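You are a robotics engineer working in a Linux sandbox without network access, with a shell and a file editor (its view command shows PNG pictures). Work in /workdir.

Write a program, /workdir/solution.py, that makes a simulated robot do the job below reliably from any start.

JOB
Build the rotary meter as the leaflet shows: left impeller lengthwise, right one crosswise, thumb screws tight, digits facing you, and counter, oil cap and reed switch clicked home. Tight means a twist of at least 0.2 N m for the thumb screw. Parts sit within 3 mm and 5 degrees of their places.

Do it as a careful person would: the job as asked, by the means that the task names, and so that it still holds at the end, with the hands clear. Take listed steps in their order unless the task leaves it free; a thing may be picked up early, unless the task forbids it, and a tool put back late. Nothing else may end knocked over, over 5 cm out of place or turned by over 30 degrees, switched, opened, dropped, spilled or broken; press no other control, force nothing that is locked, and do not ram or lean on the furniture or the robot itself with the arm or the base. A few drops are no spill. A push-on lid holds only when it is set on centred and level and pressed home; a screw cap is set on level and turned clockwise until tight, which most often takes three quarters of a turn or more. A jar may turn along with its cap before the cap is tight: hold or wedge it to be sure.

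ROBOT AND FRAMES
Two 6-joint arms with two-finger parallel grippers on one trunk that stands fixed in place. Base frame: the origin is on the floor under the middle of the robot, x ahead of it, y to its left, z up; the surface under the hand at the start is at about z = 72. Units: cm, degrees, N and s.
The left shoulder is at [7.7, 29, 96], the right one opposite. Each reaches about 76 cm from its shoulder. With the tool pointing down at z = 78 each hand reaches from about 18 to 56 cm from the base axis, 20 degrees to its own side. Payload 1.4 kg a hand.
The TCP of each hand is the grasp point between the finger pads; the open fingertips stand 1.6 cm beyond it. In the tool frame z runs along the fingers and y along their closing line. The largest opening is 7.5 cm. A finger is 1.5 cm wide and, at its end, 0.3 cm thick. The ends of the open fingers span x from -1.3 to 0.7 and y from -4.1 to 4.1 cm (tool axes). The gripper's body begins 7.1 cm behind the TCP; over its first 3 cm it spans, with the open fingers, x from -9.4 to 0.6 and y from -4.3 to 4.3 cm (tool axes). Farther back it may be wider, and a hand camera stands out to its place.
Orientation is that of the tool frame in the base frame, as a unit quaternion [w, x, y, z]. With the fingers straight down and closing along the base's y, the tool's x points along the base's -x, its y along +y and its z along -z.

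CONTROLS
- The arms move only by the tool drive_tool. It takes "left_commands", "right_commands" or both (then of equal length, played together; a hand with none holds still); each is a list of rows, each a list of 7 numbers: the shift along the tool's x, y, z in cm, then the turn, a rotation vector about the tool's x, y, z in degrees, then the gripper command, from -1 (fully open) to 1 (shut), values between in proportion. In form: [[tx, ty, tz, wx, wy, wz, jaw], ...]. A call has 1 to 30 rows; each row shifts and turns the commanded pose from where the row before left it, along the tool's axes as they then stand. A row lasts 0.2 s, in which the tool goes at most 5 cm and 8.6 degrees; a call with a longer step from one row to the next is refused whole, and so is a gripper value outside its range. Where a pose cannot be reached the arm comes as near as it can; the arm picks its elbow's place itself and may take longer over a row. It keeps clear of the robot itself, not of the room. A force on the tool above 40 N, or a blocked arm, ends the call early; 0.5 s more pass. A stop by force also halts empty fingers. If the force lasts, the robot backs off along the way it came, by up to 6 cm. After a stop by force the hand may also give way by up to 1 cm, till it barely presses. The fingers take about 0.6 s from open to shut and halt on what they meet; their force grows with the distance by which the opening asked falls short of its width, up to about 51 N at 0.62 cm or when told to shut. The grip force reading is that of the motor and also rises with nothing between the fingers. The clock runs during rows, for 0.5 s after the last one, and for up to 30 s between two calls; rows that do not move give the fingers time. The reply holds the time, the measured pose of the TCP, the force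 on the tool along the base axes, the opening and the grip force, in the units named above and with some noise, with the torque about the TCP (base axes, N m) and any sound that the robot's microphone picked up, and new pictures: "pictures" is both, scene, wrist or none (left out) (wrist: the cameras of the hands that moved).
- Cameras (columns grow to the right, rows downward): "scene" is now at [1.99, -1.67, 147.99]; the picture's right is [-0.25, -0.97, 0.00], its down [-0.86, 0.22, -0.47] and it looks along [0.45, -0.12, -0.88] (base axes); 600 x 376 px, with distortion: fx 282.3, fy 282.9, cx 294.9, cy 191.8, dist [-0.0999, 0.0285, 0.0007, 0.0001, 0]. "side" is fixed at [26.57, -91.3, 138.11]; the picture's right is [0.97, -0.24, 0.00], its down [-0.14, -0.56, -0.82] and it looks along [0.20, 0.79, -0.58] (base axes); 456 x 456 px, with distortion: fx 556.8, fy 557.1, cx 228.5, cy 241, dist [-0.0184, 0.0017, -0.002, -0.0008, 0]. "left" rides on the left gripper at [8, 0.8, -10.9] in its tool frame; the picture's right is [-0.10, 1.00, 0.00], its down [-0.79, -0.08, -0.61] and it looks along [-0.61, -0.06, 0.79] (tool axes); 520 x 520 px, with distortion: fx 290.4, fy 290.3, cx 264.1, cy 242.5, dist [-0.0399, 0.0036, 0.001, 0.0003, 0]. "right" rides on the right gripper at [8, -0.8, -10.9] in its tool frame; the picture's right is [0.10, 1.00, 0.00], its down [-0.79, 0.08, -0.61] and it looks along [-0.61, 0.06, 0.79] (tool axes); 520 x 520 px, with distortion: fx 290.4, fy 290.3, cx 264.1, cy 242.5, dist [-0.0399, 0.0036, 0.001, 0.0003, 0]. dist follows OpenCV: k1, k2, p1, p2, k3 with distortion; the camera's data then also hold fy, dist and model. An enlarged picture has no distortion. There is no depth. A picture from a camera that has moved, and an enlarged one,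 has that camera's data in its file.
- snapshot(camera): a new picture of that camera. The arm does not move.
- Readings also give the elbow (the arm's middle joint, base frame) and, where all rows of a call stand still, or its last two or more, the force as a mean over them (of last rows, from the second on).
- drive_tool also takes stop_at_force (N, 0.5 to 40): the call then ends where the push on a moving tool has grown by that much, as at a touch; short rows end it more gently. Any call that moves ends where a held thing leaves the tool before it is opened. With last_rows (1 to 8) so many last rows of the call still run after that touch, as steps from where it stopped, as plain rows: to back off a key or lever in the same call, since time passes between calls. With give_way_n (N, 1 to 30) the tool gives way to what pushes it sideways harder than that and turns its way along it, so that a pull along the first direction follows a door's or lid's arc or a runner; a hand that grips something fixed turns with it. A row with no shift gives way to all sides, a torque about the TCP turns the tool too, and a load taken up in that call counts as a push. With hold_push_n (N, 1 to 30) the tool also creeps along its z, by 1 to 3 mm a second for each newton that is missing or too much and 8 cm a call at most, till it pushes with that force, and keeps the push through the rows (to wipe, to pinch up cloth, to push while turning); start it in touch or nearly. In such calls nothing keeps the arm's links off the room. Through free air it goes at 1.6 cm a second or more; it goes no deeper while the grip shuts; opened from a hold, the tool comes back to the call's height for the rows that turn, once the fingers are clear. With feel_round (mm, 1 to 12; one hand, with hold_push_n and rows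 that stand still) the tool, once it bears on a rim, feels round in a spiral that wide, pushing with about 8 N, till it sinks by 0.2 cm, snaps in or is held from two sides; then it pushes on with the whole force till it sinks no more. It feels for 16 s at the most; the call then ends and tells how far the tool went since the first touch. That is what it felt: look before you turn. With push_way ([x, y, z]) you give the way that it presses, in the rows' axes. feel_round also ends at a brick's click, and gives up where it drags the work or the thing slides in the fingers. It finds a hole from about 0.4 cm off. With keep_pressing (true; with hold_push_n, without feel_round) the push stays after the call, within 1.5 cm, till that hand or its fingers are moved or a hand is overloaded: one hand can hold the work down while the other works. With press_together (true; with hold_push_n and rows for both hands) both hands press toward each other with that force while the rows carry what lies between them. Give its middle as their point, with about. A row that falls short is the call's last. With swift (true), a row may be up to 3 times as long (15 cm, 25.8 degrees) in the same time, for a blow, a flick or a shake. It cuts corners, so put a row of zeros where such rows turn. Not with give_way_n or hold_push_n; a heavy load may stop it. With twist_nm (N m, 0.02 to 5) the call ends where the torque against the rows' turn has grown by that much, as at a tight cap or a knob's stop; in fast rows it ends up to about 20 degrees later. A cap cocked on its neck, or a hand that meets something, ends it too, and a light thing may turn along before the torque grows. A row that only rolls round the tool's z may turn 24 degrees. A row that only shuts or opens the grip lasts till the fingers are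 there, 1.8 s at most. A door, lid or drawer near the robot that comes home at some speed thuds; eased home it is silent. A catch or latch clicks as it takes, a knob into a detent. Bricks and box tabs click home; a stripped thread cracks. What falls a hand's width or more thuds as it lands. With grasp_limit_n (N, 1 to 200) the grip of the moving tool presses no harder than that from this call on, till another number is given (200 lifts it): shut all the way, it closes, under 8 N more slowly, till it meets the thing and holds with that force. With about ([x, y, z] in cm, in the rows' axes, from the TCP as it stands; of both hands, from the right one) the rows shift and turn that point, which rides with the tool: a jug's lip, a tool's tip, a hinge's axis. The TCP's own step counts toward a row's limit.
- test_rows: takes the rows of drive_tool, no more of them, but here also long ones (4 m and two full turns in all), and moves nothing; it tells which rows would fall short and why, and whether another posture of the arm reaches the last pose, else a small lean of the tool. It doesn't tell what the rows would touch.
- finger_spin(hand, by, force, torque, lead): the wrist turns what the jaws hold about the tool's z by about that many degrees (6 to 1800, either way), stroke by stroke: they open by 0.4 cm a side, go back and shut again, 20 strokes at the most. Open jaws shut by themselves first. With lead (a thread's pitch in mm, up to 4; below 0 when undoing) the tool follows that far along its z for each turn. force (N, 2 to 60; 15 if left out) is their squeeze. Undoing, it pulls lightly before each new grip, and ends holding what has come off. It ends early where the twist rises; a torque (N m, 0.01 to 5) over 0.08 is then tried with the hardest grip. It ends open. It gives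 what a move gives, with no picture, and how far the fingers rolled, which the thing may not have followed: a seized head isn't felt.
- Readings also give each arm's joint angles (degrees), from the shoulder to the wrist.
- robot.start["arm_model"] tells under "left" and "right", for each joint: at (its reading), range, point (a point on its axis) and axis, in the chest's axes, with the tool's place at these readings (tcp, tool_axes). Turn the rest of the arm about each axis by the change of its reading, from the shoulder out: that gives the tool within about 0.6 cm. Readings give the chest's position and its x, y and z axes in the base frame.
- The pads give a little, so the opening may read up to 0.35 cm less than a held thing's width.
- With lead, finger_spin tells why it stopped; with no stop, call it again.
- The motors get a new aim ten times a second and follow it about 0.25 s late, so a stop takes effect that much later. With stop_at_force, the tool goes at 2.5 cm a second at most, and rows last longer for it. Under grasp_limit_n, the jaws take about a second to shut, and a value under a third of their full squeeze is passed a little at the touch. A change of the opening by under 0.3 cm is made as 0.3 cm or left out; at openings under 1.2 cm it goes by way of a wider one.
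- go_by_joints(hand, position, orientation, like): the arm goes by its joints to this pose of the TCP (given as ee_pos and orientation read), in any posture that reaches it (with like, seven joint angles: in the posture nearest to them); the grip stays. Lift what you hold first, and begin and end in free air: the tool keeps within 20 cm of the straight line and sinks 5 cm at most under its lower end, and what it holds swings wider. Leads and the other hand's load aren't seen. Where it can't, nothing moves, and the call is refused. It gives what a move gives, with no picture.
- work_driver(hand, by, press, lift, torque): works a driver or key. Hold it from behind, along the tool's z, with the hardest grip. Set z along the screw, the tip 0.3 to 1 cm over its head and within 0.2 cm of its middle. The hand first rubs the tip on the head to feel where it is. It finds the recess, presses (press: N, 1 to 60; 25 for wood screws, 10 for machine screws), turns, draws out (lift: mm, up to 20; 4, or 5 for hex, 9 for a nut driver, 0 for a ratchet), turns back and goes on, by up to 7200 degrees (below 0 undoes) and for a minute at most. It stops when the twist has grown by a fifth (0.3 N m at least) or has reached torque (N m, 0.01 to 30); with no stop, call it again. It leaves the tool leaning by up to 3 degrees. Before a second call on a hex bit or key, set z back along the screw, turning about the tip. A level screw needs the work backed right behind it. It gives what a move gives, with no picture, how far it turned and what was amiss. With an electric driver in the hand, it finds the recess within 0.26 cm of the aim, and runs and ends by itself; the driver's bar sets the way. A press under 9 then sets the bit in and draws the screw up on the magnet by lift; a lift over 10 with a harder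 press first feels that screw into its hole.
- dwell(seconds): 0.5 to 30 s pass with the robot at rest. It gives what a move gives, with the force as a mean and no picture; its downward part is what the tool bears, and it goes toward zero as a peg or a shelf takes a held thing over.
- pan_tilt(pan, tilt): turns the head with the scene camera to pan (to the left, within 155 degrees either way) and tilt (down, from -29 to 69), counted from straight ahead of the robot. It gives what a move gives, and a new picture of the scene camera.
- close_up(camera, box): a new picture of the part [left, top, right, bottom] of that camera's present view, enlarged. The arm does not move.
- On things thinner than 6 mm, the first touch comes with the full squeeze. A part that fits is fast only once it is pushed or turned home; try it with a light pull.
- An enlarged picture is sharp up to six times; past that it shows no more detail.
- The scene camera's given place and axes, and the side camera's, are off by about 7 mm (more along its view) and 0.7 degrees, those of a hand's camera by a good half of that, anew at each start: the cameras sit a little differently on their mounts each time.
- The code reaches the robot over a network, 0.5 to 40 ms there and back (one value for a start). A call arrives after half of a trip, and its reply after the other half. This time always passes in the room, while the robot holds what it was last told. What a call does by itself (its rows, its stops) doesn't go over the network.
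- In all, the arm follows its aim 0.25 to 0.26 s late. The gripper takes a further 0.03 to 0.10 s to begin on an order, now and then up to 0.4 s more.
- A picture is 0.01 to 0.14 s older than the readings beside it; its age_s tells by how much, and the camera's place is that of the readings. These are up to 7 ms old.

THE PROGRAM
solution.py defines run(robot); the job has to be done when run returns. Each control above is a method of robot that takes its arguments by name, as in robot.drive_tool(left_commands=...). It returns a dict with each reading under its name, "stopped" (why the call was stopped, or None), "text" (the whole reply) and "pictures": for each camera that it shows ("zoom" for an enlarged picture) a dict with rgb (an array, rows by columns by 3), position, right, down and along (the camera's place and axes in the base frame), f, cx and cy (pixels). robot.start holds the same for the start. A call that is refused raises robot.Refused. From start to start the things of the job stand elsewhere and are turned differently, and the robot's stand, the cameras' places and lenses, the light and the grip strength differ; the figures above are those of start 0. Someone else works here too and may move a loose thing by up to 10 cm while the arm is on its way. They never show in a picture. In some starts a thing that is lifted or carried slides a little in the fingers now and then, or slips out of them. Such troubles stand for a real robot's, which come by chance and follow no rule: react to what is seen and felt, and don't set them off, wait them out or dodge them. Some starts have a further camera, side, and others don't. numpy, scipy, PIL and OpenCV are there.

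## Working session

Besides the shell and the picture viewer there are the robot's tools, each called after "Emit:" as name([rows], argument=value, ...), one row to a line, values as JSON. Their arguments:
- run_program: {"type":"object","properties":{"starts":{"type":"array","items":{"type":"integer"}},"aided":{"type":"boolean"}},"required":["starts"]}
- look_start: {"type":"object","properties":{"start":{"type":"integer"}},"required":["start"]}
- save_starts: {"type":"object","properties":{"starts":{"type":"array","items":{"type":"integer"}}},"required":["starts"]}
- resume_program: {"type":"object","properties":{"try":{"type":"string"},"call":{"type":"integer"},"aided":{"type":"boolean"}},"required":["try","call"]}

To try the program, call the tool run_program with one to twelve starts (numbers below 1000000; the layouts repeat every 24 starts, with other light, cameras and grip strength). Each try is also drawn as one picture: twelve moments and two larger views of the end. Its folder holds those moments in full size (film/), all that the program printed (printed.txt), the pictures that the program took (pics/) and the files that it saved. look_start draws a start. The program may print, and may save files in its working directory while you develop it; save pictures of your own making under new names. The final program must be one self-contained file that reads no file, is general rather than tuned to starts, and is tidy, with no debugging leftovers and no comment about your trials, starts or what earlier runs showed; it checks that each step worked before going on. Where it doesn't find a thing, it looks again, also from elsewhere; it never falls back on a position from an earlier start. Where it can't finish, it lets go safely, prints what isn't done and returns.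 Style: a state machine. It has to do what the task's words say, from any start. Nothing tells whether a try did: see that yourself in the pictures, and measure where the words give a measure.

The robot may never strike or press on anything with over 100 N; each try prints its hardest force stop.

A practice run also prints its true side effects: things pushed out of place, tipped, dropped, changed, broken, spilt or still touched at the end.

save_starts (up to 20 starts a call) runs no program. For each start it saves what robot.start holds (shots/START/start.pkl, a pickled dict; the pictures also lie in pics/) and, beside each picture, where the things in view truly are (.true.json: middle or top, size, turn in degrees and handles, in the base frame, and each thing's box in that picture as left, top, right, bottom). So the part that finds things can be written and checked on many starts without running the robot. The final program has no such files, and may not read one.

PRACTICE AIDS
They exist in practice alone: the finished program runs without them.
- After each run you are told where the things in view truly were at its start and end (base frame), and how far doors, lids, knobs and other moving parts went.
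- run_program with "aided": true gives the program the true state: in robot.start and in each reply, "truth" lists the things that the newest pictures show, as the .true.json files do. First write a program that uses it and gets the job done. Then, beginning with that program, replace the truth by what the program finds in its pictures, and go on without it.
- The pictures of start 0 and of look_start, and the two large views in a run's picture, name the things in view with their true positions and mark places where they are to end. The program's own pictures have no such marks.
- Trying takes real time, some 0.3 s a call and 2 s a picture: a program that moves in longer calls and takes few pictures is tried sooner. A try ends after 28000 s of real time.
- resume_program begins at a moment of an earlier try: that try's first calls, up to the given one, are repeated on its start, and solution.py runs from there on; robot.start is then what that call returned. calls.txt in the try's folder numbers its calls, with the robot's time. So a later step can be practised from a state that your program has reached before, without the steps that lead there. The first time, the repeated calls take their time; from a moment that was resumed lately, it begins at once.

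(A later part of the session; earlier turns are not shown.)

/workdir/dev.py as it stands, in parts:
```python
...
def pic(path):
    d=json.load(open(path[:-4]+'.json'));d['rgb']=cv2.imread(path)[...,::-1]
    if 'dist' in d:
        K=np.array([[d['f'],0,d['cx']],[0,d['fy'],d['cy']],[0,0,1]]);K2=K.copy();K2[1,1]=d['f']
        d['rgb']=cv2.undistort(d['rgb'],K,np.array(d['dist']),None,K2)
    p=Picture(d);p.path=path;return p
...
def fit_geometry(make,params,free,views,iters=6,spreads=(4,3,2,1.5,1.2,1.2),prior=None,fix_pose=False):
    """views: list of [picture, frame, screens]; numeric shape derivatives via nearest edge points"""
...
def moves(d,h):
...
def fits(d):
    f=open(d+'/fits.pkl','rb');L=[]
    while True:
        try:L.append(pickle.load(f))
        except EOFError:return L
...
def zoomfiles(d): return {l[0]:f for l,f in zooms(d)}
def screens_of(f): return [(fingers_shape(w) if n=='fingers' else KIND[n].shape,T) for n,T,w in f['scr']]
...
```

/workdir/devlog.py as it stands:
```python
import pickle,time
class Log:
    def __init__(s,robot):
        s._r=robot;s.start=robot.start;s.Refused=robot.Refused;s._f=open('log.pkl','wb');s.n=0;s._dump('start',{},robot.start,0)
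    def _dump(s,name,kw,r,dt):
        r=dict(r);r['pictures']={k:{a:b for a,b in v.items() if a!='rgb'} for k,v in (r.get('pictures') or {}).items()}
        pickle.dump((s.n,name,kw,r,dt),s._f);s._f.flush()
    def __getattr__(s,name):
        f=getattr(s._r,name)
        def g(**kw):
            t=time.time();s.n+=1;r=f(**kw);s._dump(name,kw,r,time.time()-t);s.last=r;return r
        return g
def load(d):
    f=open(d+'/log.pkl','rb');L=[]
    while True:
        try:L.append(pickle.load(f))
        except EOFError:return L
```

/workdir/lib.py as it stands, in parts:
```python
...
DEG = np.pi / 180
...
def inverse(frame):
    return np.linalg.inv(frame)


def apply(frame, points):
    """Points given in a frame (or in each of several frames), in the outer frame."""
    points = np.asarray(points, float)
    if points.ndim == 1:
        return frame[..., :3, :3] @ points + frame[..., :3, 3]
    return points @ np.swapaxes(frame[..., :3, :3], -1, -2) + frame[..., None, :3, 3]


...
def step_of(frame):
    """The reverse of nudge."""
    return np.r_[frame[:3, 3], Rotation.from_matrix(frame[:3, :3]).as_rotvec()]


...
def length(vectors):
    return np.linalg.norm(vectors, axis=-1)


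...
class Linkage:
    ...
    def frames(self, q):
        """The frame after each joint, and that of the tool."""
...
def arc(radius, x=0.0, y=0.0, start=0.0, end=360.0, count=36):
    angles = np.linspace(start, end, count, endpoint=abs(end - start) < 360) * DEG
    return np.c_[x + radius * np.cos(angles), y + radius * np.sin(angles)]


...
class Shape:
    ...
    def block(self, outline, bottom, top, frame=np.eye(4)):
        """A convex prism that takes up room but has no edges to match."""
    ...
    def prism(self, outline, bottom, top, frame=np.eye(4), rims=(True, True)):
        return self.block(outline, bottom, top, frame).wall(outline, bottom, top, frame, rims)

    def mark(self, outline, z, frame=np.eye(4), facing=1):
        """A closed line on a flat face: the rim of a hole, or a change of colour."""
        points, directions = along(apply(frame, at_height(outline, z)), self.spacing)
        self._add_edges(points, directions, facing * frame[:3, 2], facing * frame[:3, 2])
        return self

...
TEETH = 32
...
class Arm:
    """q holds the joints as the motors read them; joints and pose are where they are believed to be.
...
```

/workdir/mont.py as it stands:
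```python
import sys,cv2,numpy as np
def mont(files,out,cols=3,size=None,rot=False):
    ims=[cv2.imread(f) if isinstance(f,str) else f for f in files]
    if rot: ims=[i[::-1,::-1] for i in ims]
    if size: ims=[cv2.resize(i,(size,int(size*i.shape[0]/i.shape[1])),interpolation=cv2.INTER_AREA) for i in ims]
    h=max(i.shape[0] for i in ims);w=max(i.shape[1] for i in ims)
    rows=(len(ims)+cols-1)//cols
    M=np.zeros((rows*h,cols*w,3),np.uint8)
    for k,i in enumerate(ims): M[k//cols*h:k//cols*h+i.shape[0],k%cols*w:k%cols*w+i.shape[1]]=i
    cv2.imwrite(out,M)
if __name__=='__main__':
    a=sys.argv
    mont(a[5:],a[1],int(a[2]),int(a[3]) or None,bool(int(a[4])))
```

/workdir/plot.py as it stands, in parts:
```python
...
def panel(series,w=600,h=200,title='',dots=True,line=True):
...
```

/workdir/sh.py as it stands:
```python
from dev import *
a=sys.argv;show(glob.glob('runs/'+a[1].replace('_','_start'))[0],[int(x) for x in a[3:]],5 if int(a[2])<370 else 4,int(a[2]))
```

```bash
cd /workdir && grep -n "PLAN" runs/013_start0/out.txt; awk '/PLAN timing gear/{f=1} f' runs/013_start0/out.txt | cut -c1-170 | head -70
```

```text
10:PLAN impeller cost 0.44 left pitch 30 h [0. 0. 7.] [-17.05  44.27  85.96  19.78   1.02  -1.77] [-44.82  53.9   67.87  28.3    2.19  -3.78]
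11:PLAN impeller cost 0.50 left pitch 30 h [0. 0. 7.] [-22.32  56.32  62.56  38.12 -19.81  38.61] [-45.79  54.48  66.65  29.76   7.6  -13.35]
48:PLAN impeller cost 0.69 left pitch 30 h [0. 0. 7.] [-26.94  51.81  71.97  26.77   5.94 -10.38] [-44.41  62.96  50.1   39.51 -12.7   22.98]
101:PLAN dowel pin cost 0.37 left pitch 22 h [0.  0.  2.4] [-24.33  33.51 116.31  13.67  15.51 -42.07] [-40.21  62.41  51.19  44.21  -3.96   9.59]
102:PLAN dowel pin cost 0.31 right pitch 22 h [0.  0.  2.4] [49.73 61.15 63.73 33.81 -7.42 18.33] [ 31.8   47.79  78.1   39.93 -17.66  50.16]
152:PLAN dowel pin cost 0.50 right pitch 30 h [0.  0.  2.4] [53.49 64.8  58.75 27.14 -6.7  11.74] [ 18.94  31.81 109.78   8.42   0.2   -0.37]
196:PLAN head plate cost 0.63 right pitch 8 h [0. 0. 1.] [  2.18  58.65  71.75  47.38   7.16 -72.68] [ 27.63  47.99  77.52  50.92   6.59 -61.49]
232:PLAN ball bearing cost 2.57 left pitch 30 h [0.  0.  1.1] [-11.29  71.25  49.85  29.02  -2.85   4.95] [-40.31  62.84  49.94  47.   -22.65  46.24]
233:PLAN ball bearing cost 1.61 right pitch 15 h [0.  0.  1.1] [64.04 64.76 59.56 40.73  1.28 -4.79] [ 26.84  45.58  79.76  47.62  13.28 -61.69]
280:PLAN ball bearing cost 2.83 left pitch 38 h [0.  0.  1.1] [ -9.7   65.03  65.68  13.07 -10.43  13.88] [-41.06  63.16  51.91  38.46 -27.61  42.94]
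321:PLAN timing gear cost 0.82 right pitch 0 h [0.   0.   0.85] [ 55.61  41.14 108.22  30.64   0.   -54.39] [21.63 46.82 76.63 56.57 -0.01 92.31]
322:PLAN timing gear cost 1.26 right pitch 22 h [0. 0. 1.] [58.45 65.08 60.41 32.04 -0.94  2.27] [ 25.29  37.72  92.46  30.89  12.36 -31.96]
410:PLAN timing gear cost 1.27 right pitch 22 h [0. 0. 1.] [58.45 65.08 60.41 32.04 -0.94  2.27] [ 20.59  37.76  91.84  38.21  19.06 -56.52]
491:NOPLAN magnet coupling
PLAN timing gear cost 0.82 right pitch 0 h [0.   0.   0.85] [ 55.61  41.14 108.22  30.64   0.   -54.39] [21.63 46.82 76.63 56.57 -0.01 92.31]
PLAN timing gear cost 1.26 right pitch 22 h [0. 0. 1.] [58.45 65.08 60.41 32.04 -0.94  2.27] [ 25.29  37.72  92.46  30.89  12.36 -31.96]
 view #228 t364 [-0.05 -0.39 -0.23 -1.11  0.48 -0.23] F [-0.5, 1.5, -0.4] w 5.58  
   #229 right timing gear m0.81 n335 s10.0 [ 0.13 -0.23  1.09  0.33 -0.03  0.91] REJ
 near #230 t366 [ 0.02  0.03 -0.07  0.51  0.37 -0.22] F [0.1, 0.6, -0.5] w 4.28  
   #231 right timing gear m0.82 n335 s9.2 [ 0.04 -0.21  0.96  0.24  0.01  0.91] REJ
   #231 right fingers m0.84 n47 s0.5 [-0.01  0.02 -0.02  0.   -0.01  0.01] 
 down #232 t369 [-0.09 -0.27 -0.43  0.13  0.59 -0.35] F [0.3, 0.5, -0.5] w 4.28  
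   #233 right timing gear m0.85 n335 s8.5 [-0.   -0.14  0.86  0.15  0.11  1.07] REJ
   arc [ 0.08 -0.03 -0.01  0.74  0.18 -0.35]
 dip #234 t370 [ 0.15  0.07  0.07  0.9  -0.05 -0.31] F [0.5, 0.4, -1.1] w 4.28  
 shut #235 t372 [ 0.13  0.05  0.06  0.92  0.05 -0.35] F [0.9, 0.2, -0.7] w 2.92  
 lift #236 t374  F [0.2, 0.3, -0.2] w 2.92  
   #237 right timing gear m0.79 n307 s7.6 [-0.05 -0.2   0.82  0.12  0.27  1.34] REJ
   #237 right fingers m0.69 n63 s0.5 [ 0.   -0.    0.   -0.03  0.02 -0.06] 
   TRUTH timing gear in body [ -7.2 -17.9   3.6] foot 2.8 yaw 31 tilt 1 belief [ -7.36 -17.82   3.61] yaw 30.7
   in hand [ 0.01 -0.14 -0.06  0.26 -0.88  0.34]
 hover #239 t383 [ 0.17  0.15  0.28 -0.01  1.06 -0.31] F [-3.4, -1.2, -2.1] w 2.92  
   #240 right body m0.72 n392 s2.2 [-0.17  0.02 -0.21  0.05  0.01  0.02] 
   #240 right head plate m0.81 n298 s3.3 [ 0.04 -0.02  0.04  0.25 -0.36  0.06] 
   #240 right timing gear m0.76 n306 s6.3 [ 0.06  0.17  0.75  0.05 -0.17  1.22] 
 low #241 t385 [-0.26 -0.04 -0.2   0.12  0.76 -1.58] F [0.8, -0.3, -0.9] w 2.92  
   #242 right timing gear m0.79 n320 s3.4 [-0.05  0.11  0.23 -0.23 -0.07  0.09] 
   #243 right body m0.79 n399 s3.1 [-0.03 -0.   -0.14 -0.04 -0.42  0.09] 
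   #243 right head plate m0.87 n293 s2.6 [ 0.04 -0.01  0.02  0.23 -0.21  0.  ] 
   arc [-0.    0.02 -0.    0.76 -0.38 -1.58]
   TRUTH timing gear in body [-1.3  0.5 11.3] foot 10.6 yaw -150 tilt 1 belief [-1.69  0.25 12.01] yaw -148.4
 DIP #244 t388 [-0.32 -0.24 -0.69 -0.07  0.54 -1.56] F [-7.52, -3.7, 6.3] w 2.92  
   #245 right body m0.81 n408 s2.7 [ 0.    0.    0.02 -0.06 -0.45 -0.02] 
   #245 right head plate m0.84 n291 s2.3 [ 0.    0.02 -0.05  0.19 -0.03  0.02] 
   #245 right timing gear m0.80 n320 s1.4 [-0.02  0.04  0.06  0.26  0.06  0.1 ] 
   TRUTH timing gear in body [-1.4  0.5 11.1] foot 10.4 yaw -150 tilt 1 belief [-1.85  0.32 11.83] yaw -148.4
 BLOCKED #245 t388 [-0.33 -0.25 -0.73 -0.3   0.41 -1.6 ] F [-7.52, -3.7, 6.3] w 2.92  
 low #246 t390 [-0.22 -0.23 -0.15 -0.21  0.12 -1.72] F [0.9, 1.2, 0.5] w 2.92  
   #247 right timing gear m0.78 n320 s1.6 [-0.01  0.04  0.08 -0.09 -0.02  0.04] 
   #248 right body m0.78 n408 s2.2 [-0.07  0.02 -0.03  0.04 -0.2   0.1 ] 
   #248 right head plate m0.85 n292 s1.5 [ 0.01  0.01  0.    0.19 -0.03  0.07] 
   arc [-0.05 -0.13  0.03  0.24 -0.78 -1.65]
   arc [-0.02 -0.08  0.01  0.29 -0.86 -1.61]
   arc [-0.01 -0.16  0.02  0.36 -0.75 -1.74]
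   arc [-0.   -0.13  0.02  0.46 -0.8  -1.65]
   arc [-0.01 -0.11  0.02  0.55 -0.75 -1.67]
   arc [ 0.02 -0.1   0.    0.69 -0.77 -1.72]
   #254 right body m0.79 n409 s4.2 [-0.1   0.09  0.04 -0.43 -0.21  0.1 ] 
   #254 right head plate m0.86 n292 s1.9 [-0.    0.05  0.04  0.17 -0.04  0.04] 
   arc [-0.04 -0.01  0.01  0.66 -0.77 -1.62]
   TRUTH timing gear in body [-1.2  0.5 11.1] foot 10.4 yaw -150 tilt 1 belief [-1.71  0.26 11.88] yaw -148.4
 DIP #255 t399 [-0.31 -0.09 -0.76  0.14  0.26 -1.54] F [-5.82, -2.48, 6.25] w 2.92  
   #256 right body m0.80 n408 s2.3 [ 0.03  0.03  0.09  0.06 -0.38 -0.09] 
   #256 right head plate m0.85 n292 s1.6 [ 0.    0.02 -0.01  0.22 -0.01 -0.03] 
   #256 right timing gear m0.80 n321 s0.9 [-0.01  0.01  0.01  0.16  0.05  0.11] 
   TRUTH timing gear in body [-1.2  0.5 11.1] foot 10.4 yaw -150 tilt 1 belief [-1.69  0.28 11.84] yaw -148.4
 BLOCKED #256 t399 [-0.29 -0.08 -0.74  0.08  0.14 -1.61] F [-5.82, -2.48, 6.25] w 2.92  
 low #257 t401 [-0.19 -0.03 -0.17  0.13 -0.19 -1.67] F [-2.2, -0.4, -1.2] w 2.92  
   #258 right timing gear m0.79 n321 s1.4 [-0.01  0.02  0.05 -0.1   0.03  0.09] 
   #259 right body m0.80 n409 s1.9 [-0.02 -0.08 -0.13 -0.02 -0.11  0.01] 
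   #259 right head plate m0.86 n293 s2.5 [ 0.03 -0.03  0.01  0.17 -0.05  0.06] 
   arc [ 0.01 -0.   -0.    0.51 -1.1  -1.69]
   TRUTH timing gear in body [-1.3  0.4 11.1] foot 10.4 yaw -150 tilt 0 belief [-1.69  0.21 11.85] yaw -148.3
 DIP #260 t404 [-0.26 -0.11 -0.73  0.15 -0.13 -1.69] F [-7.14, -3.57, 6.58] w 2.92  
   #261 right body m0.79 n409 s1.7 [ 0.02 -0.01 -0.11  0.02 -0.18  0.01] 
   #261 right head plate m0.87 n294 s1.8 [ 0.03 -0.02  0.    0.12 -0.02  0.04] 
   #261 right timing gear m0.79 n321 s1.0 [ 0.   -0.01 -0.02  0.12  0.07  0.09] 
   TRUTH timing gear in body [-1.3  0.4 11.1] foot 10.4 yaw -150 tilt 0 belief [-1.71  0.24 11.84] yaw -148.3
 BLOCKED #261 t404 [-0.24 -0.1  -0.74  0.13 -0.19 -1.7 ] F [-7.14, -3.57, 6.58] w 2.92  
 low #262 t406 [-0.2  -0.1  -0.2   0.19 -0.36 -1.71] F [3.1, 0.8, -0.9] w 2.92  
   #263 right timing gear m0.78 n321 s1.5 [-0.01  0.03  0.06 -0.01  0.01  0.1 ] 
   #264 right body m0.79 n410 s1.3 [-0.02 -0.04 -0.09 -0.03 -0.09  0.01] 
   #264 right head plate m0.86 n295 s1.5 [ 0.02 -0.    0.03  0.07 -0.02  0.04] 
   arc [ 0.01 -0.03 -0.    0.54 -1.29 -1.72]
```

```bash
cd /workdir && ./py sh.py 013_0 440 229 231 237 242
```

```text
(no output)
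```

View /tmp/m.png

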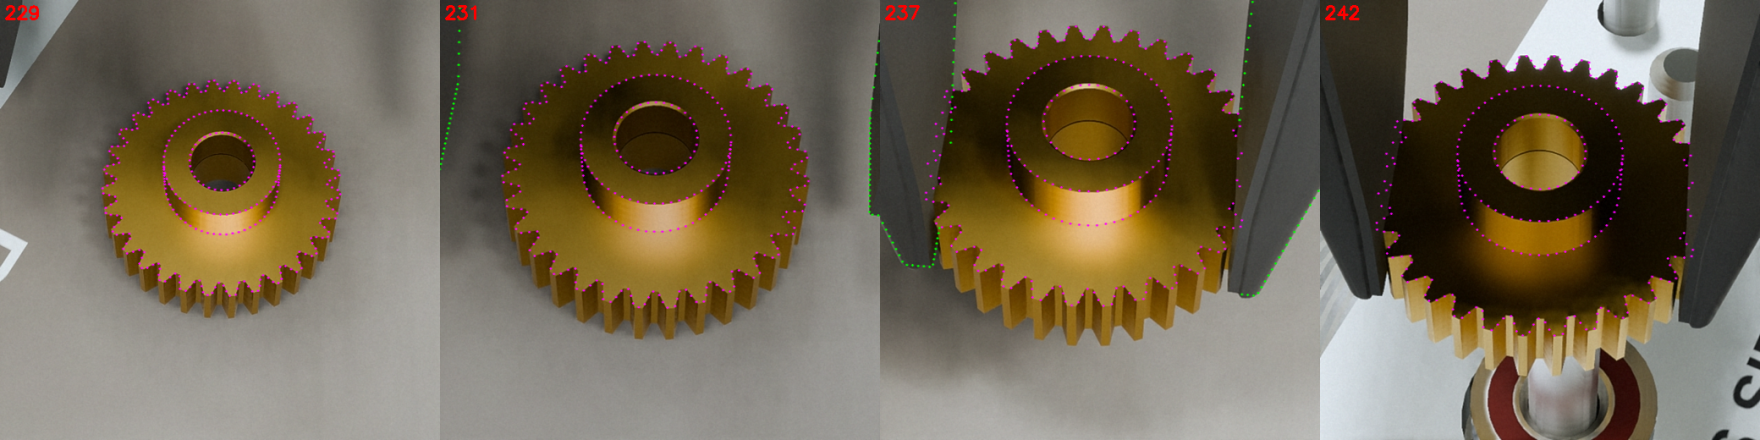

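```bash
cd /workdir && cat > /tmp/g.py <<'E'
from dev import *
d='runs/013_start0'
def make(r0=1.47,r1=1.66,h=.83,rh=.79,H=1.4,rb=.44,a=.4,b=.14):
    angles = (np.arange(TEETH)[:, None] + [-a, -b, b, a]).ravel() * 2 * np.pi / TEETH
    teeth = np.tile([r0, r1, r1, r0], TEETH)[:, None] * np.c_[np.cos(angles), np.sin(angles)]
    return Shape(0.08).block(arc(1.55), 0, h).mark(teeth, h).prism(arc(rh), h, H).mark(arc(rb), H)
F=[f for f in fits(d) if f['name']=='timing gear']
print([(f['n'],round(f['match'],2)) for f in F])
V=[]
for f in F:
    if f['n'] in (229,231,233):
        T=f['frame'].copy();top=apply(T,(0,0,.83));k=length(apply(f['exp'],(0,0,.83)))/length(top);T[:3,3]+=(k-1)*top;print(k)
        V.append([pic(zoomfiles(d)[f['n']]),T,screens_of(f),f['exp'],np.linalg.inv(f['prior'])*30])
P=dict(r0=1.47,r1=1.66,h=.83,rh=.79,H=1.4,rb=.44,a=.4,b=.14)
fit_geometry(make,P,['r0','r1','h','rh','rb','a','b'],V)
for v in V: print(step_of(inverse(v[3])@v[1]))
E
./py /tmp/g.py; grep -v "^   #\|arc" runs/013_start21/out.txt | cut -c1-170 | head -60
```

```text
[(229, np.float64(0.81)), (231, np.float64(0.82)), (233, np.float64(0.85)), (237, np.float64(0.79)), (240, np.float64(0.76)), (242, np.float64(0.79)), (245, np.float64(0.8)), (247, np.float64(0.78)), (256, np.float64(0.8)), (258, np.float64(0.79)), (261, np.float64(0.79)), (263, np.float64(0.78)), (266, np.float64(0.78)), (273, np.float64(0.17)), (276, np.float64(0.82)), (279, np.float64(0.82)), (281, np.float64(0.82)), (285, np.float64(0.16)), (287, np.float64(0.16)), (289, np.float64(0.23)), (299, np.float64(0.22)), (301, np.float64(0.17)), (304, np.float64(0.26)), (306, np.float64(0.22)), (319, np.float64(0.24))]
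1.0672607940801484
1.0625143650558078
1.0573990221153142
match 0.88 r0=1.488, r1=1.674, h=0.798, rh=0.802, rb=0.461, a=0.378, b=0.138
[0.04 0.3  0.03 0.   0.   0.02]
[-0.02  0.36  0.02  0.    0.    0.02]
[-0.04  0.45  0.    0.    0.    0.02]
PLAN impeller cost 0.44 left pitch 30 h [0. 0. 7.] [-17.06  44.29  85.85  19.87   1.03  -1.79] [-44.48  53.47  68.6   27.99   2.09  -3.62]
PLAN impeller cost 0.34 right pitch 22 h [0. 0. 7.] [22.33 62.83 50.45 45.62 -8.   19.84] [ 25.01  40.87  88.46  37.21  18.19 -52.53]
 view #22 t51 [ 0.08 -0.33 -0.56 -1.31  2.72 -0.54] F [0.5, 0.4, 0.3] w 3.3  
 near #24 t53 [ 0.12 -0.01  0.08 -0.2   0.72 -1.02] F [3.4, 1.2, 0.0] w 2.0  
 down #26 t56 [-0.04 -0.   -0.53  0.16 -0.12 -0.93] F [1.8, 1.1, 0.1] w 2.0  
 dip #30 t60 [ 0.04 -0.08 -0.36  0.18 -0.25 -1.03] F [-1.0, -0.8, 0.0] w 2.0  
 dip #31 t62 [ 0.09  0.02 -0.06  0.19 -0.55 -0.96] F [1.0, 0.4, 0.1] w 2.0  
 shut #32 t63 [ 0.09  0.   -0.07  0.19 -0.54 -0.98] F [1.3, 1.4, 0.0] w 0.73  
 lift #33 t65  F [7.4, 3.1, -1.6] w 0.73  
   TRUTH impeller in body [-0.5 10.8  6.2] foot 1.4 yaw -169 tilt 0 belief [-0.74 10.86  6.1 ] yaw -169.2
   in hand [-0.04  0.01  0.08  0.14 -0.64  1.08]
 hover #35 t70 [ 0.11  0.24  0.17 -0.46  1.38  0.18] F [-0.9, -0.8, -1.2] w 0.73  
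 low #37 t73 [-0.18 -0.15  0.52 -0.46  0.27  0.03] F [-0.2, -0.7, -2.4] w 0.73  
   TRUTH impeller in body [-1.5  0.   9.9] foot 5.2 yaw -90 tilt 0 belief [-1.58  0.02  9.82] yaw -90.0
 DIP #42 t77 [ 0.29  0.08  1.    0.08 -1.1  -0.07] F [-3.37, -1.48, -0.3] w 0.73  
 in #43 t80 [ 0.48  0.22 -0.82  0.49 -1.19  0.65] F [2.22, -0.7, 11.45] w 0.73  
   TRUTH impeller in body [-1.2 -0.4  6.4] foot 1.7 yaw -91 tilt 1 belief [-1.41 -0.4   6.39] yaw -90.6
 shake #44 t85 [ 0.37  0.25 -0.81  0.47 -0.99  0.73] F [-0.53, -0.23, 9.24] w 0.73  
   TRUTH impeller in body [-1.2 -0.4  6.4] foot 1.7 yaw -91 tilt 1 belief [-1.38 -0.3   6.39] yaw -90.7
 press 5 #45 t87 [ 0.37  0.23 -0.81  0.49 -0.96  0.7 ] F [-0.68, -0.16, 8.7] w 0.73  
   TRUTH impeller in body [-1.2 -0.4  6.4] foot 1.7 yaw -91 tilt 1 belief [-1.4  -0.3   6.38] yaw -90.7
 relax #46 t88 [ 0.49  0.22 -0.74  0.46 -1.19  0.66] F [-2.4, -0.9, 0.4] w 0.73  
 open #47 t89  F [-0.9, 0.2, 0.0] w 1.72  
   TRUTH impeller in body [-1.1 -0.4  6.4] foot 1.7 yaw -91 tilt 0 belief [-1.2  -0.41  6.34] yaw -90.7
PLAN impeller cost 0.95 left pitch 30 h [0. 0. 7.] [-21.5   51.52  70.97  39.83  24.64 -52.61] [-43.34  65.23  45.28  44.68 -17.45  32.99]
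 view #51 t104 [ 0.01  0.41 -0.07  1.46  2.79  0.3 ] F [-0.3, -0.5, 0.0] w 3.3  
   square [-2.11  0.16 -0.36]
 near #54 t108 [ 0.06 -0.01  0.01  0.1   1.91 -0.13] F [1.3, -0.6, 0.1] w 2.0  
 down #56 t110 [-0.31  0.11 -0.61  0.23  1.09 -0.33] F [-2.1, 0.9, 0.4] w 2.0  
 dip #60 t115 [-0.05  0.    0.1  -0.09  0.15 -0.22] F [3.6, -2.1, -0.9] w 2.0  
 shut #61 t116 [-0.05 -0.04  0.13 -0.08  0.11 -0.26] F [2.7, -1.1, -0.2] w 0.7  
 lift #62 t118  F [3.9, -1.7, -1.5] w 0.7  
   TRUTH impeller in body [-25.7   8.4   7.1] foot 2.3 yaw -65 tilt 1 belief [-26.     8.42   7.01] yaw -64.5
   in hand [ 0.01 -0.   -0.17 -0.05  0.01 -0.11]
 hover #65 t126 [ 0.49 -0.39  0.79 -0.01  0.15  0.44] F [-6.8, 4.6, -3.2] w 0.7  
 low #67 t128 [-0.26  0.44 -0.55  0.85  1.14  0.59] F [-1.0, 1.4, 0.0] w 0.7  
   TRUTH impeller in body [ 1.8  0.2 10.9] foot 6.1 yaw 180 tilt 1 belief [ 1.81  0.19 10.82] yaw 180.0
 DIP #72 t132 [-0.74  0.68  0.04  1.14  1.44  0.05] F [-1.12, 0.91, 4.87] w 0.7  
   TRUTH impeller in body [2.2 0.5 9.8] foot 5.0 yaw 180 tilt 2 belief [2.22 0.54 9.68] yaw 179.9
 BLOCKED #73 t132 [-0.63  0.69  0.09  1.02  1.3   0.13] F [-1.12, 0.91, 4.87] w 0.7  
 low #74 t134 [-0.47  0.21  0.36  0.3   1.03 -0.09] F [0.5, -1.7, -1.9] w 0.7  
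   TRUTH impeller in body [ 1.9 -0.2  9.9] foot 5.1 yaw 180 tilt 1 belief [ 1.98 -0.16  9.81] yaw 179.6
 DIP #94 t157 [-0.22  0.67  0.08  0.53  1.14  0.35] F [-2.77, 2.11, 2.69] w 0.7  
   TRUTH impeller in body [2.2 0.1 9.8] foot 4.9 yaw 180 tilt 1 belief [2.2  0.1  9.63] yaw 179.6
 BLOCKED #95 t157 [-0.17  0.62  0.14  0.37  1.04  0.36] F [-2.77, 2.11, 2.69] w 0.7  
 low #96 t159 [-0.04  0.1   0.05 -0.49  1.42  0.04] F [1.9, -1.8, -1.3] w 0.7  
   TRUTH impeller in body [ 1.6  0.  10.4] foot 5.5 yaw -180 tilt 2 belief [ 1.68  0.02 10.26] yaw -180.0
 DIP #99 t162 [-0.21  0.59  0.17  0.42  1.21  0.32] F [-5.23, 4.24, 1.43] w 0.7  
   TRUTH impeller in body [2.2 0.  9.7] foot 4.9 yaw 180 tilt 1 belief [2.24 0.01 9.61] yaw 179.6
 BLOCKED #100 t162 [-0.09  0.66  0.16  0.37  1.12  0.43] F [-5.23, 4.24, 1.43] w 0.7  
 low #101 t164 [-0.21  0.16  0.22 -0.8   1.99 -0.07] F [4.0, -3.4, -0.3] w 0.7  
   TRUTH impeller in body [ 1.7 -0.1 10.1] foot 5.3 yaw 180 tilt 2 belief [ 1.68 -0.11  9.98] yaw 180.0
 DIP #109 t172 [-0.29  0.53  0.16 -0.22  1.81  0.15] F [-9.43, 8.39, 2.64] w 0.7  
   TRUTH impeller in body [2.2 0.1 9.7] foot 4.9 yaw 180 tilt 2 belief [2.2  0.08 9.63] yaw 179.8
 BLOCKED #110 t172 [-0.2   0.58  0.15 -0.24  1.74  0.22] F [-9.43, 8.39, 2.64] w 0.7  
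 in #111 t176 [-0.33  1.64 -3.87  4.67  0.08  0.77] F [1.31, -0.65, 15.42] w 0.7  
   TRUTH impeller in body [2.5 0.1 9.4] foot 4.6 yaw -178 tilt 3 belief [2.92 0.33 9.43] yaw 179.2
 shake #112 t181 [-0.31  1.78 -3.87  4.84  0.12  0.71] F [-0.01, -0.19, 9.41] w 0.7  
   TRUTH impeller in body [2.5 0.1 9.5] foot 4.6 yaw -178 tilt 3 belief [3.05 0.3  9.43] yaw 179.3
 press 5 #113 t183 [-0.21  1.84 -3.88  4.83  0.04  0.74] F [2.66, -2.18, 9.56] w 0.7  
```

```bash
cd /workdir && cat > /tmp/g.py <<'E'
from dev import *
import collections
for d in ('runs/013_start0','runs/013_start21'):
    L=load(d);c=collections.defaultdict(lambda:np.zeros(3));t=0
    for n,name,kw,r,dt in L[1:]:
        t1=r.get('t',t);c[name]+=(1,dt,t1-t);t=t1
    print(d,dict(c))
    X=np.array([(l[3]['t'],len(l[2].get('left_commands',l[2].get('right_commands'))),l[4]) for l in L if l[1]=='drive_tool'])
    for lo in range(0,600,100):
        Y=X[(X[:,0]>lo)&(X[:,0]<lo+100)]
        if len(Y): print(lo,len(Y),(Y[:,2].sum()/(Y[:,1]*.2+.5).sum()).round(2),end=' | ')
    print()
E
./py /tmp/g.py; ls runs/013_start0; head -30 runs/013_start0/calls.txt | cut -c1-150
```

```text
runs/013_start0 {'drive_tool': array([207.  , 625.62, 493.9 ]), 'go_by_joints': array([2.  , 1.42, 1.4 ]), 'pan_tilt': array([1.  , 2.94, 1.  ]), 'close_up': array([111.  , 164.25,   0.  ])}
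0 32 1.16 | 100 49 1.28 | 200 47 1.52 | 300 38 1.55 | 400 41 1.32 | 
runs/013_start21 {'drive_tool': array([191.  , 547.71, 420.5 ]), 'go_by_joints': array([2.  , 1.38, 1.4 ]), 'pan_tilt': array([1.  , 3.09, 1.1 ]), 'close_up': array([ 95., 146.,   0.])}
0 29 1.15 | 100 46 1.41 | 200 56 1.43 | 300 52 1.72 | 400 8 1.51 | 
calls.txt
film
film.png
fits.pkl
log.pkl
out.txt
pics
printed.txt
solution.py
1 4.4 s drive_tool
2 5.1 s go_by_joints
3 9.6 s drive_tool
4 10.3 s go_by_joints
5 11.3 s pan_tilt
6 11.4 s close_up
7 18.0 s drive_tool
8 18.9 s drive_tool
9 18.9 s close_up
10 18.9 s close_up
11 22.9 s drive_tool
12 22.9 s close_up
13 23.1 s close_up
14 28.6 s drive_tool
15 33.5 s drive_tool
16 33.6 s close_up
17 33.6 s close_up
18 37.6 s drive_tool
19 37.6 s close_up
20 37.8 s close_up
21 43.9 s drive_tool
22 49.4 s drive_tool
23 49.5 s close_up
24 51.4 s drive_tool
25 51.5 s close_up
26 54.2 s drive_tool
27 54.2 s close_up
28 55.9 s drive_tool
29 56.6 s drive_tool
30 58.7 s drive_tool
```

```bash
cd /workdir && cat plot.py mont.py; cat > /tmp/g.py <<'E'
from dev import *
R=[]
for di,d in enumerate(['runs/013_start0','runs/013_start21']):
  for hi,h in enumerate(('left','right')):
    M=moves(d,h)
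    for m in M:
        A=m['A']
        if m['name']!='drive_tool' or len(A)<4: continue
        if abs(A[-2]-A[-3]).max()>1e-3 or abs(A[-1]-A[-2]).max()<.05: continue
        k=m['k'];fr=k.frames(m['q']*DEG);rad=lambda p:length(p[:2]-k.base[:2])
        for j in range(6):
            lead=A[-2,j]-A[-1,j]
            if abs(lead)<.1: continue
            R.append((di*2+hi,m['n'],j,np.sign(lead),A[-2,j]-m['q'][j],m['q'][j]-m['q0'][j],A[-1,j]-Arm.SAG[j]/DEG-m['q0'][j],rad(fr[2][:3,3]),rad(fr[3][:3,3]),rad(fr[4][:3,3]),rad(fr[6][:3,3]),len(A)))
R=np.array(R);np.save('/tmp/R.npy',R)
from plot import panel
import inspect;print(inspect.signature(panel),len(R))
E
./py /tmp/g.py
```

```text
import numpy as np,cv2
COL=[(200,0,0),(0,0,220),(0,150,0),(150,0,150),(0,140,200),(90,90,90)]
def panel(series,w=600,h=200,title='',dots=True,line=True):
    im=np.full((h,w,3),255,np.uint8)
    S=[(np.arange(len(s)),np.asarray(s)) if not isinstance(s,tuple) else (np.asarray(s[0]),np.asarray(s[1])) for s in series]
    x0=min(s[0].min() for s in S);x1=max(s[0].max() for s in S);y0=min(s[1].min() for s in S);y1=max(s[1].max() for s in S)+1e-9
    for k,(x,y) in enumerate(S):
        P=np.c_[45+(x-x0)/(x1-x0+1e-12)*(w-50),h-15-(y-y0)/(y1-y0)*(h-30)].astype(np.int32)
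        if line:cv2.polylines(im,[P],False,COL[k%6],1)
        if dots:
            for p in P:cv2.circle(im,tuple(int(a) for a in p),1,COL[k%6],-1)
    for t,p in(('%.2f'%y1,(0,18)),('%.2f'%y0,(0,h-14)),(title,(w//2-30,11)),('%.2f'%x0,(45,h-2)),('%.2f'%x1,(w-50,h-2))):cv2.putText(im,t,p,0,0.38,(0,0,0),1,cv2.LINE_AA)
    cv2.rectangle(im,(0,0),(w-1,h-1),(180,180,180))
    return im
import sys,cv2,numpy as np
def mont(files,out,cols=3,size=None,rot=False):
    ims=[cv2.imread(f) if isinstance(f,str) else f for f in files]
    if rot: ims=[i[::-1,::-1] for i in ims]
    if size: ims=[cv2.resize(i,(size,int(size*i.shape[0]/i.shape[1])),interpolation=cv2.INTER_AREA) for i in ims]
    h=max(i.shape[0] for i in ims);w=max(i.shape[1] for i in ims)
    rows=(len(ims)+cols-1)//cols
    M=np.zeros((rows*h,cols*w,3),np.uint8)
    for k,i in enumerate(ims): M[k//cols*h:k//cols*h+i.shape[0],k%cols*w:k%cols*w+i.shape[1]]=i
    cv2.imwrite(out,M)
if __name__=='__main__':
    a=sys.argv
    mont(a[5:],a[1],int(a[2]),int(a[3]) or None,bool(int(a[4])))
(series, w=600, h=200, title='', dots=True, line=True) 856
```

```bash
cd /workdir && cat > /tmp/g.py <<'E'
from dev import *
from plot import panel
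R=np.load('/tmp/R.npy');ims=[]
for j in range(5):
    X=R[R[:,2]==j]
    xcol=[9,9,None,None,9][j]
    x=X[:,9] if j in(0,1,4) else X[:,9]-X[:,7] if j==2 else X[:,9]-X[:,8]
    ims.append(panel([(x[X[:,0]==a],X[X[:,0]==a,4]) for a in range(4)],500,220,'j%d lag vs radius'%(j+1),line=False))
    f=lambda v:np.sign(v)*np.log1p(abs(v)/.3)
    ims.append(panel([(f(X[X[:,0]==a,6]),X[X[:,0]==a,4]) for a in range(4)],500,220,'lag vs log asked',line=False))
    Y=X[abs(X[:,6])<2.5]
    ims.append(panel([(Y[Y[:,0]==a,6],Y[Y[:,0]==a,5]) for a in range(4)],500,220,'moved vs asked',line=False))
mont(ims,'/tmp/m.png',3)
E
./py /tmp/g.py
```

```text
(no output)
```

View /tmp/m.png

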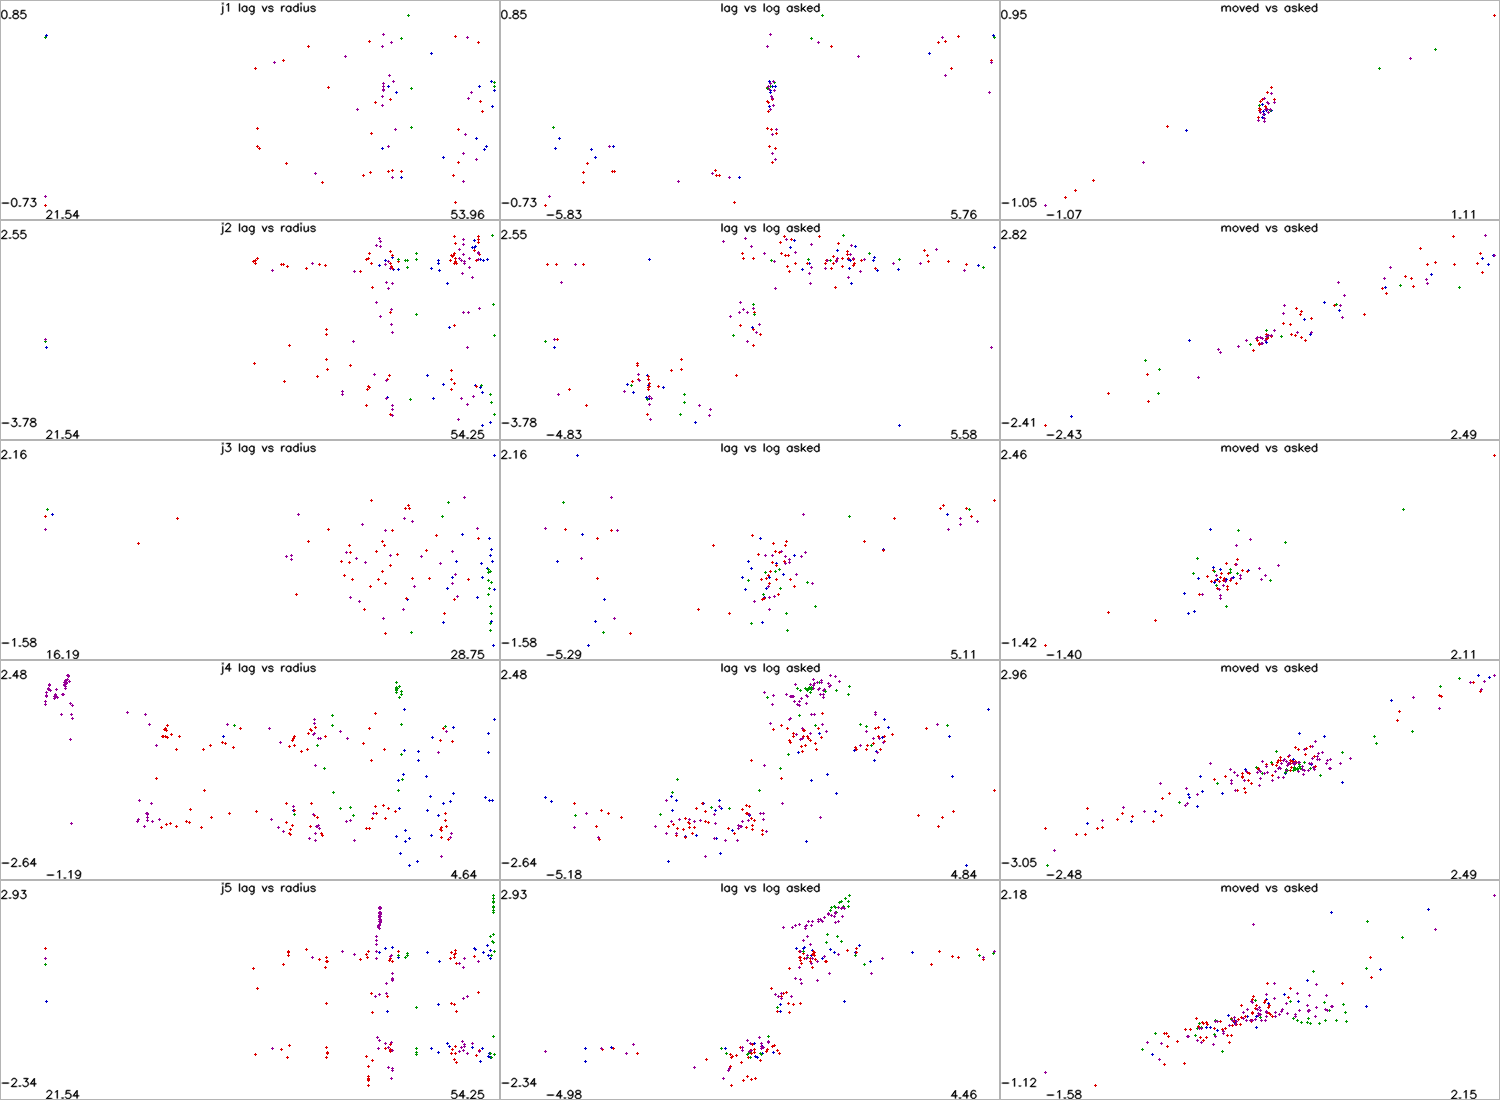

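```bash
cd /workdir && sed -n 101,320p runs/013_start0/out.txt | grep -v "^   #\|arc\|view\|near\|down\|lift\|hover\|low\|PLAN" | cut -c1-150 | sed 's/belief/b/;s/in body//' 
```

```text
   square [ 1.18  1.76 -0.14]
 dip #94 t149 [-0.05 -0.13 -0.14 -0.17 -0.03 -0.28] F [-0.1, -0.1, -0.1] w 1.99  
 dip #95 t151 [ 0.03 -0.02  0.12  0.1  -0.27 -0.26] F [-1.4, -0.2, -0.5] w 1.99  
 shut #96 t152 [-0.04  0.    0.11  0.04 -0.23 -0.19] F [-1.3, -1.6, -0.7] w 0.68  
   TRUTH dowel pin  [-20.7  -5.3   4. ] foot 2.2 yaw -90 tilt 1 b [-20.82  -5.17   4.02] yaw -90.5
   in hand [-0.01  0.01 -0.14  0.46 -0.59  0.68]
   TRUTH dowel pin  [-4.7  2.   8.5] foot 6.7 yaw -139 tilt 1 b [-4.71  2.01  8.48] yaw -139.5
 DIP #109 t168 [ 0.06  0.02  1.03  0.25 -0.7  -0.42] F [-3.49, -1.97, 1.23] w 0.68  
 in #110 t169 [ 0.05  0.02  0.03  0.28 -0.74 -0.41] F [-3.45, -2.02, 3.38] w 0.68  
   TRUTH dowel pin  [-4.6  1.8  6.5] foot 4.7 yaw -139 tilt 1 b [-4.59  1.77  6.47] yaw -139.6
 press 10 #111 t171 [ 0.05 -0.24  0.05 -0.09 -0.69 -0.63] F [1.91, 1.26, 13.26] w 0.68  
   TRUTH dowel pin  [-4.6  1.8  6.5] foot 4.7 yaw -140 tilt 1 b [-4.84  1.77  6.45] yaw -139.4
 press 20 #112 t173 [ 0.27 -0.22  0.23 -0.08 -1.07 -0.71] F [0.64, 0.77, 21.97] w 0.68  
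   TRUTH dowel pin  [-4.6  1.8  6.5] foot 4.7 yaw -140 tilt 1 b [-4.82  1.56  6.27] yaw -139.3
 relax #113 t174 [ 0.07 -0.09  0.07  0.14 -0.79 -0.51] F [-1.9, -0.8, 3.0] w 0.68  
 open #114 t176  F [-1.3, -1.3, -1.6] w 1.68  
   TRUTH dowel pin  [-4.6  1.8  6.5] foot 4.7 yaw -140 tilt 0 b [-4.59  1.79  6.48] yaw -139.8
 dip #123 t188 [-0.11  0.09 -0.34  0.24  0.61  1.03] F [1.5, 0.9, -0.6] w 1.98  
 dip #124 t190 [-0.02  0.1  -0.24  0.38  0.51  0.96] F [0.6, 0.7, 0.3] w 1.98  
 dip #125 t191 [-0.05  0.2  -0.06  0.51  0.41  1.04] F [1.0, 2.5, -1.4] w 1.98  
 shut #126 t192 [-0.06  0.17 -0.08  0.4   0.38  1.01] F [0.3, 1.6, -0.2] w 0.66  
   TRUTH dowel pin  [-26.4  -5.1   4.4] foot 2.6 yaw -89 tilt 1 b [-26.53  -5.02   4.49] yaw -88.5
   in hand [-0.02 -0.01  0.08 -0.66 -0.41 -1.08]
   TRUTH dowel pin  [4.7 1.7 7.7] foot 5.9 yaw -111 tilt 1 b [4.63 1.75 7.72] yaw -111.9
 DIP #139 t210 [-0.   -0.    1.02  0.49 -0.71  1.91] F [-2.99, -0.89, 1.6] w 0.68  
 in #140 t211 [-0.03  0.03  0.06  0.52 -0.74  1.96] F [-3.76, -1.38, 3.52] w 0.68  
   TRUTH dowel pin  [4.6 1.8 6.5] foot 4.7 yaw -111 tilt 1 b [4.62 1.86 6.44] yaw -112.0
 press 10 #141 t213 [-0.16 -0.12  0.02  0.21 -0.56  1.92] F [1.3, 0.71, 11.51] w 0.68  
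   TRUTH dowel pin  [4.6 1.8 6.5] foot 4.7 yaw -111 tilt 1 b [4.47 1.98 6.48] yaw -111.9
 press 20 #142 t215 [ 0.1  -0.23  0.22  0.13 -0.89  1.76] F [1.48, 0.38, 20.78] w 0.66  
   TRUTH dowel pin  [4.6 1.8 6.5] foot 4.7 yaw -111 tilt 1 b [4.37 1.73 6.28] yaw -111.8
 relax #143 t216 [-0.06 -0.06  0.06  0.41 -0.7   1.94] F [-1.1, -2.1, 3.5] w 0.68  
 open #144 t217  F [-0.3, -0.2, -0.5] w 1.66  
   TRUTH dowel pin  [4.6 1.8 6.5] foot 4.7 yaw -111 tilt 0 b [4.56 1.96 6.38] yaw -111.6
   square [ 2.49 -1.01  0.  ]
 dip #154 t231 [-0.16  0.   -0.28 -0.39  0.52  0.  ] F [-1.9, 0.5, 0.8] w 7.1  
 dip #155 t233 [ 0.15 -0.1   0.24 -0.39 -0.24 -0.13] F [-1.6, 0.4, -0.4] w 7.1  
 shut #156 t234 [ 0.08 -0.13  0.22 -0.37 -0.1  -0.18] F [0.5, 0.4, 0.4] w 5.88  
   TRUTH head plate  [19.7  6.   2.3] foot 1.5 yaw -105 tilt 0 b [19.98  5.88  2.25] yaw -105.3
   in hand [-0.05 -0.   -0.22  0.24  0.39 -0.04]
   TRUTH head plate  [ 0.   0.  11.2] foot 10.4 yaw -90 tilt 0 b [-0.   -0.02 11.12] yaw -90.0
 DIP #164 t245 [ 0.03 -0.02  0.97  0.16 -0.17  0.03] F [-1.87, -1.26, -0.98] w 5.88  
 in #165 t248 [-0.01 -0.    0.04  0.06 -0.1   0.03] F [-1.02, 0.86, 2.66] w 5.88  
   TRUTH head plate  [-0.1  0.   6.6] foot 5.9 yaw -90 tilt 0 b [-0.01  0.01  6.56] yaw -90.0
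 press 10 #166 t250 [-0.07 -0.12  0.03 -0.09  0.06  0.01] F [-0.68, 0.39, 12.18] w 5.88  
   TRUTH head plate  [-0.1  0.   6.6] foot 5.9 yaw -90 tilt 0 b [-0.12  0.07  6.57] yaw -90.0
 relax #167 t251 [-0.02 -0.01  0.06  0.08 -0.07  0.05] F [-0.6, 1.3, 2.2] w 5.88  
 open #168 t252  F [-0.2, 0.2, -1.1] w 6.78  
   TRUTH head plate  [-0.1  0.   6.6] foot 5.9 yaw -90 tilt 0 b [-0.05  0.05  6.58] yaw -90.0
 dip #178 t266 [ 0.08 -0.04  0.   -0.45 -0.52 -2.01] F [-2.1, -3.4, -0.4] w 3.38  
 shut #179 t267 [ 0.09 -0.07 -0.02 -0.48 -0.51 -1.94] F [-1.6, -1.6, 0.0] w 2.08  
   TRUTH ball bearing  [-27.2 -17.9   3.3] foot 2.7 yaw 9 tilt 1 b [-27.54 -17.99   3.38] yaw 7.5
   in hand [-0.02  0.02 -0.04  1.06  0.24  2.42]
   TRUTH ball bearing  [-1.6  0.1 11.4] foot 10.8 yaw 31 tilt 0 b [-1.6   0.1  11.34] yaw 30.4
 DIP #190 t281 [ 0.16  0.03  1.01  0.46 -1.36 -0.42] F [-5.32, -2.06, 0.6] w 2.08  
 in #191 t284 [-0.1  -0.01 -0.4   0.3  -0.19  0.41] F [3.12, 2.44, 8.53] w 2.08  
   TRUTH ball bearing  [-1.6  0.1  7.6] foot 7.1 yaw 30 tilt 1 b [-1.62  0.1   7.55] yaw 29.6
 shake #192 t289 [-0.09 -0.11 -0.4   0.11 -0.14  0.28] F [-1.17, 0.25, 8.73] w 2.08  
   TRUTH ball bearing  [-1.6  0.1  7.6] foot 7.1 yaw 30 tilt 1 b [-1.71  0.09  7.55] yaw 29.7
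 press 10 #193 t291 [-0.14 -0.14 -0.39  0.06 -0.07  0.28] F [1.17, 1.1, 12.38] w 2.08  
   TRUTH ball bearing  [-1.6  0.1  7.6] foot 7.0 yaw 30 tilt 1 b [-1.74  0.14  7.54] yaw 29.7
 press 20 #194 t293 [ 0.09 -0.13 -0.24  0.19 -0.4   0.19] F [0.35, 0.6, 21.84] w 2.08  
   TRUTH ball bearing  [-1.6  0.1  7.6] foot 7.0 yaw 30 tilt 1 b [-1.73 -0.09  7.39] yaw 29.8
 relax #195 t294 [ 0.   -0.16 -0.4   0.2  -0.24  0.18] F [-2.3, -2.4, 2.4] w 2.08  
 open #196 t295  F [-0.2, -0.9, -1.4] w 3.08  
   TRUTH ball bearing  [-1.6  0.   7.2] foot 6.6 yaw 31 tilt 0 b [-1.54 -0.02  7.25] yaw 29.9
 dip #208 t318 [-0.18  0.1  -0.33  0.27  1.33  0.84] F [-1.8, 0.7, 0.1] w 3.4  
 dip #209 t319 [-0.    0.13  0.12  0.21  0.9   0.9 ] F [1.5, 0.1, -0.2] w 3.4  
 shut #210 t320 [-0.    0.13  0.1   0.21  0.96  0.9 ] F [3.6, -1.3, 0.2] w 2.04  
   TRUTH ball bearing  [-28.2  18.5   3.8] foot 3.2 yaw -166 tilt 1 b [-28.31  18.59   3.79] yaw -165.8
   in hand [-0.01 -0.01 -0.09 -0.54  0.96 -1.03]
   TRUTH ball bearing  [ 1.5  0.1 11.3] foot 10.7 yaw 130 tilt 1 b [ 1.6   0.06 11.29] yaw 129.7
 DIP #218 t332 [-0.02 -0.01  0.62 -0.51  0.51  0.33] F [-4.2, 3.21, 1.07] w 2.04  
 in #219 t336 [-0.05  0.2  -0.76  0.7  -0.07 -0.1 ] F [-0.73, 0.78, 4.41] w 2.04  
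   TRUTH ball bearing  [1.7 0.  7.8] foot 7.2 yaw 130 tilt 0 b [1.79 0.06 7.91] yaw 130.1
 shake #220 t341 [ 0.03  0.35 -0.79  0.88 -0.18 -0.31] F [2.12, -1.58, 8.86] w 2.04  
   TRUTH ball bearing  [ 1.7 -0.1  7.8] foot 7.2 yaw 131 tilt 1 b [ 1.95 -0.03  7.94] yaw 130.3
 press 15 #221 t343 [ 0.17  0.43 -0.87  0.84 -0.27 -0.14] F [-0.62, 0.46, 18.28] w 2.04  
   TRUTH ball bearing  [ 1.7 -0.1  7.8] foot 7.2 yaw 131 tilt 1 b [ 2.03 -0.16  8.02] yaw 130.1
 relax #222 t344 [ 0.09  0.32 -0.69  1.04 -0.38 -0.42] F [-1.4, 1.3, 1.4] w 2.04  
 open #223 t345  F [-2.4, 0.9, -0.2] w 3.13  
   TRUTH ball bearing  [1.6 0.  7.6] foot 7.0 yaw 132 tilt 4 b [ 1.7  -0.03  7.63] yaw 130.4
```

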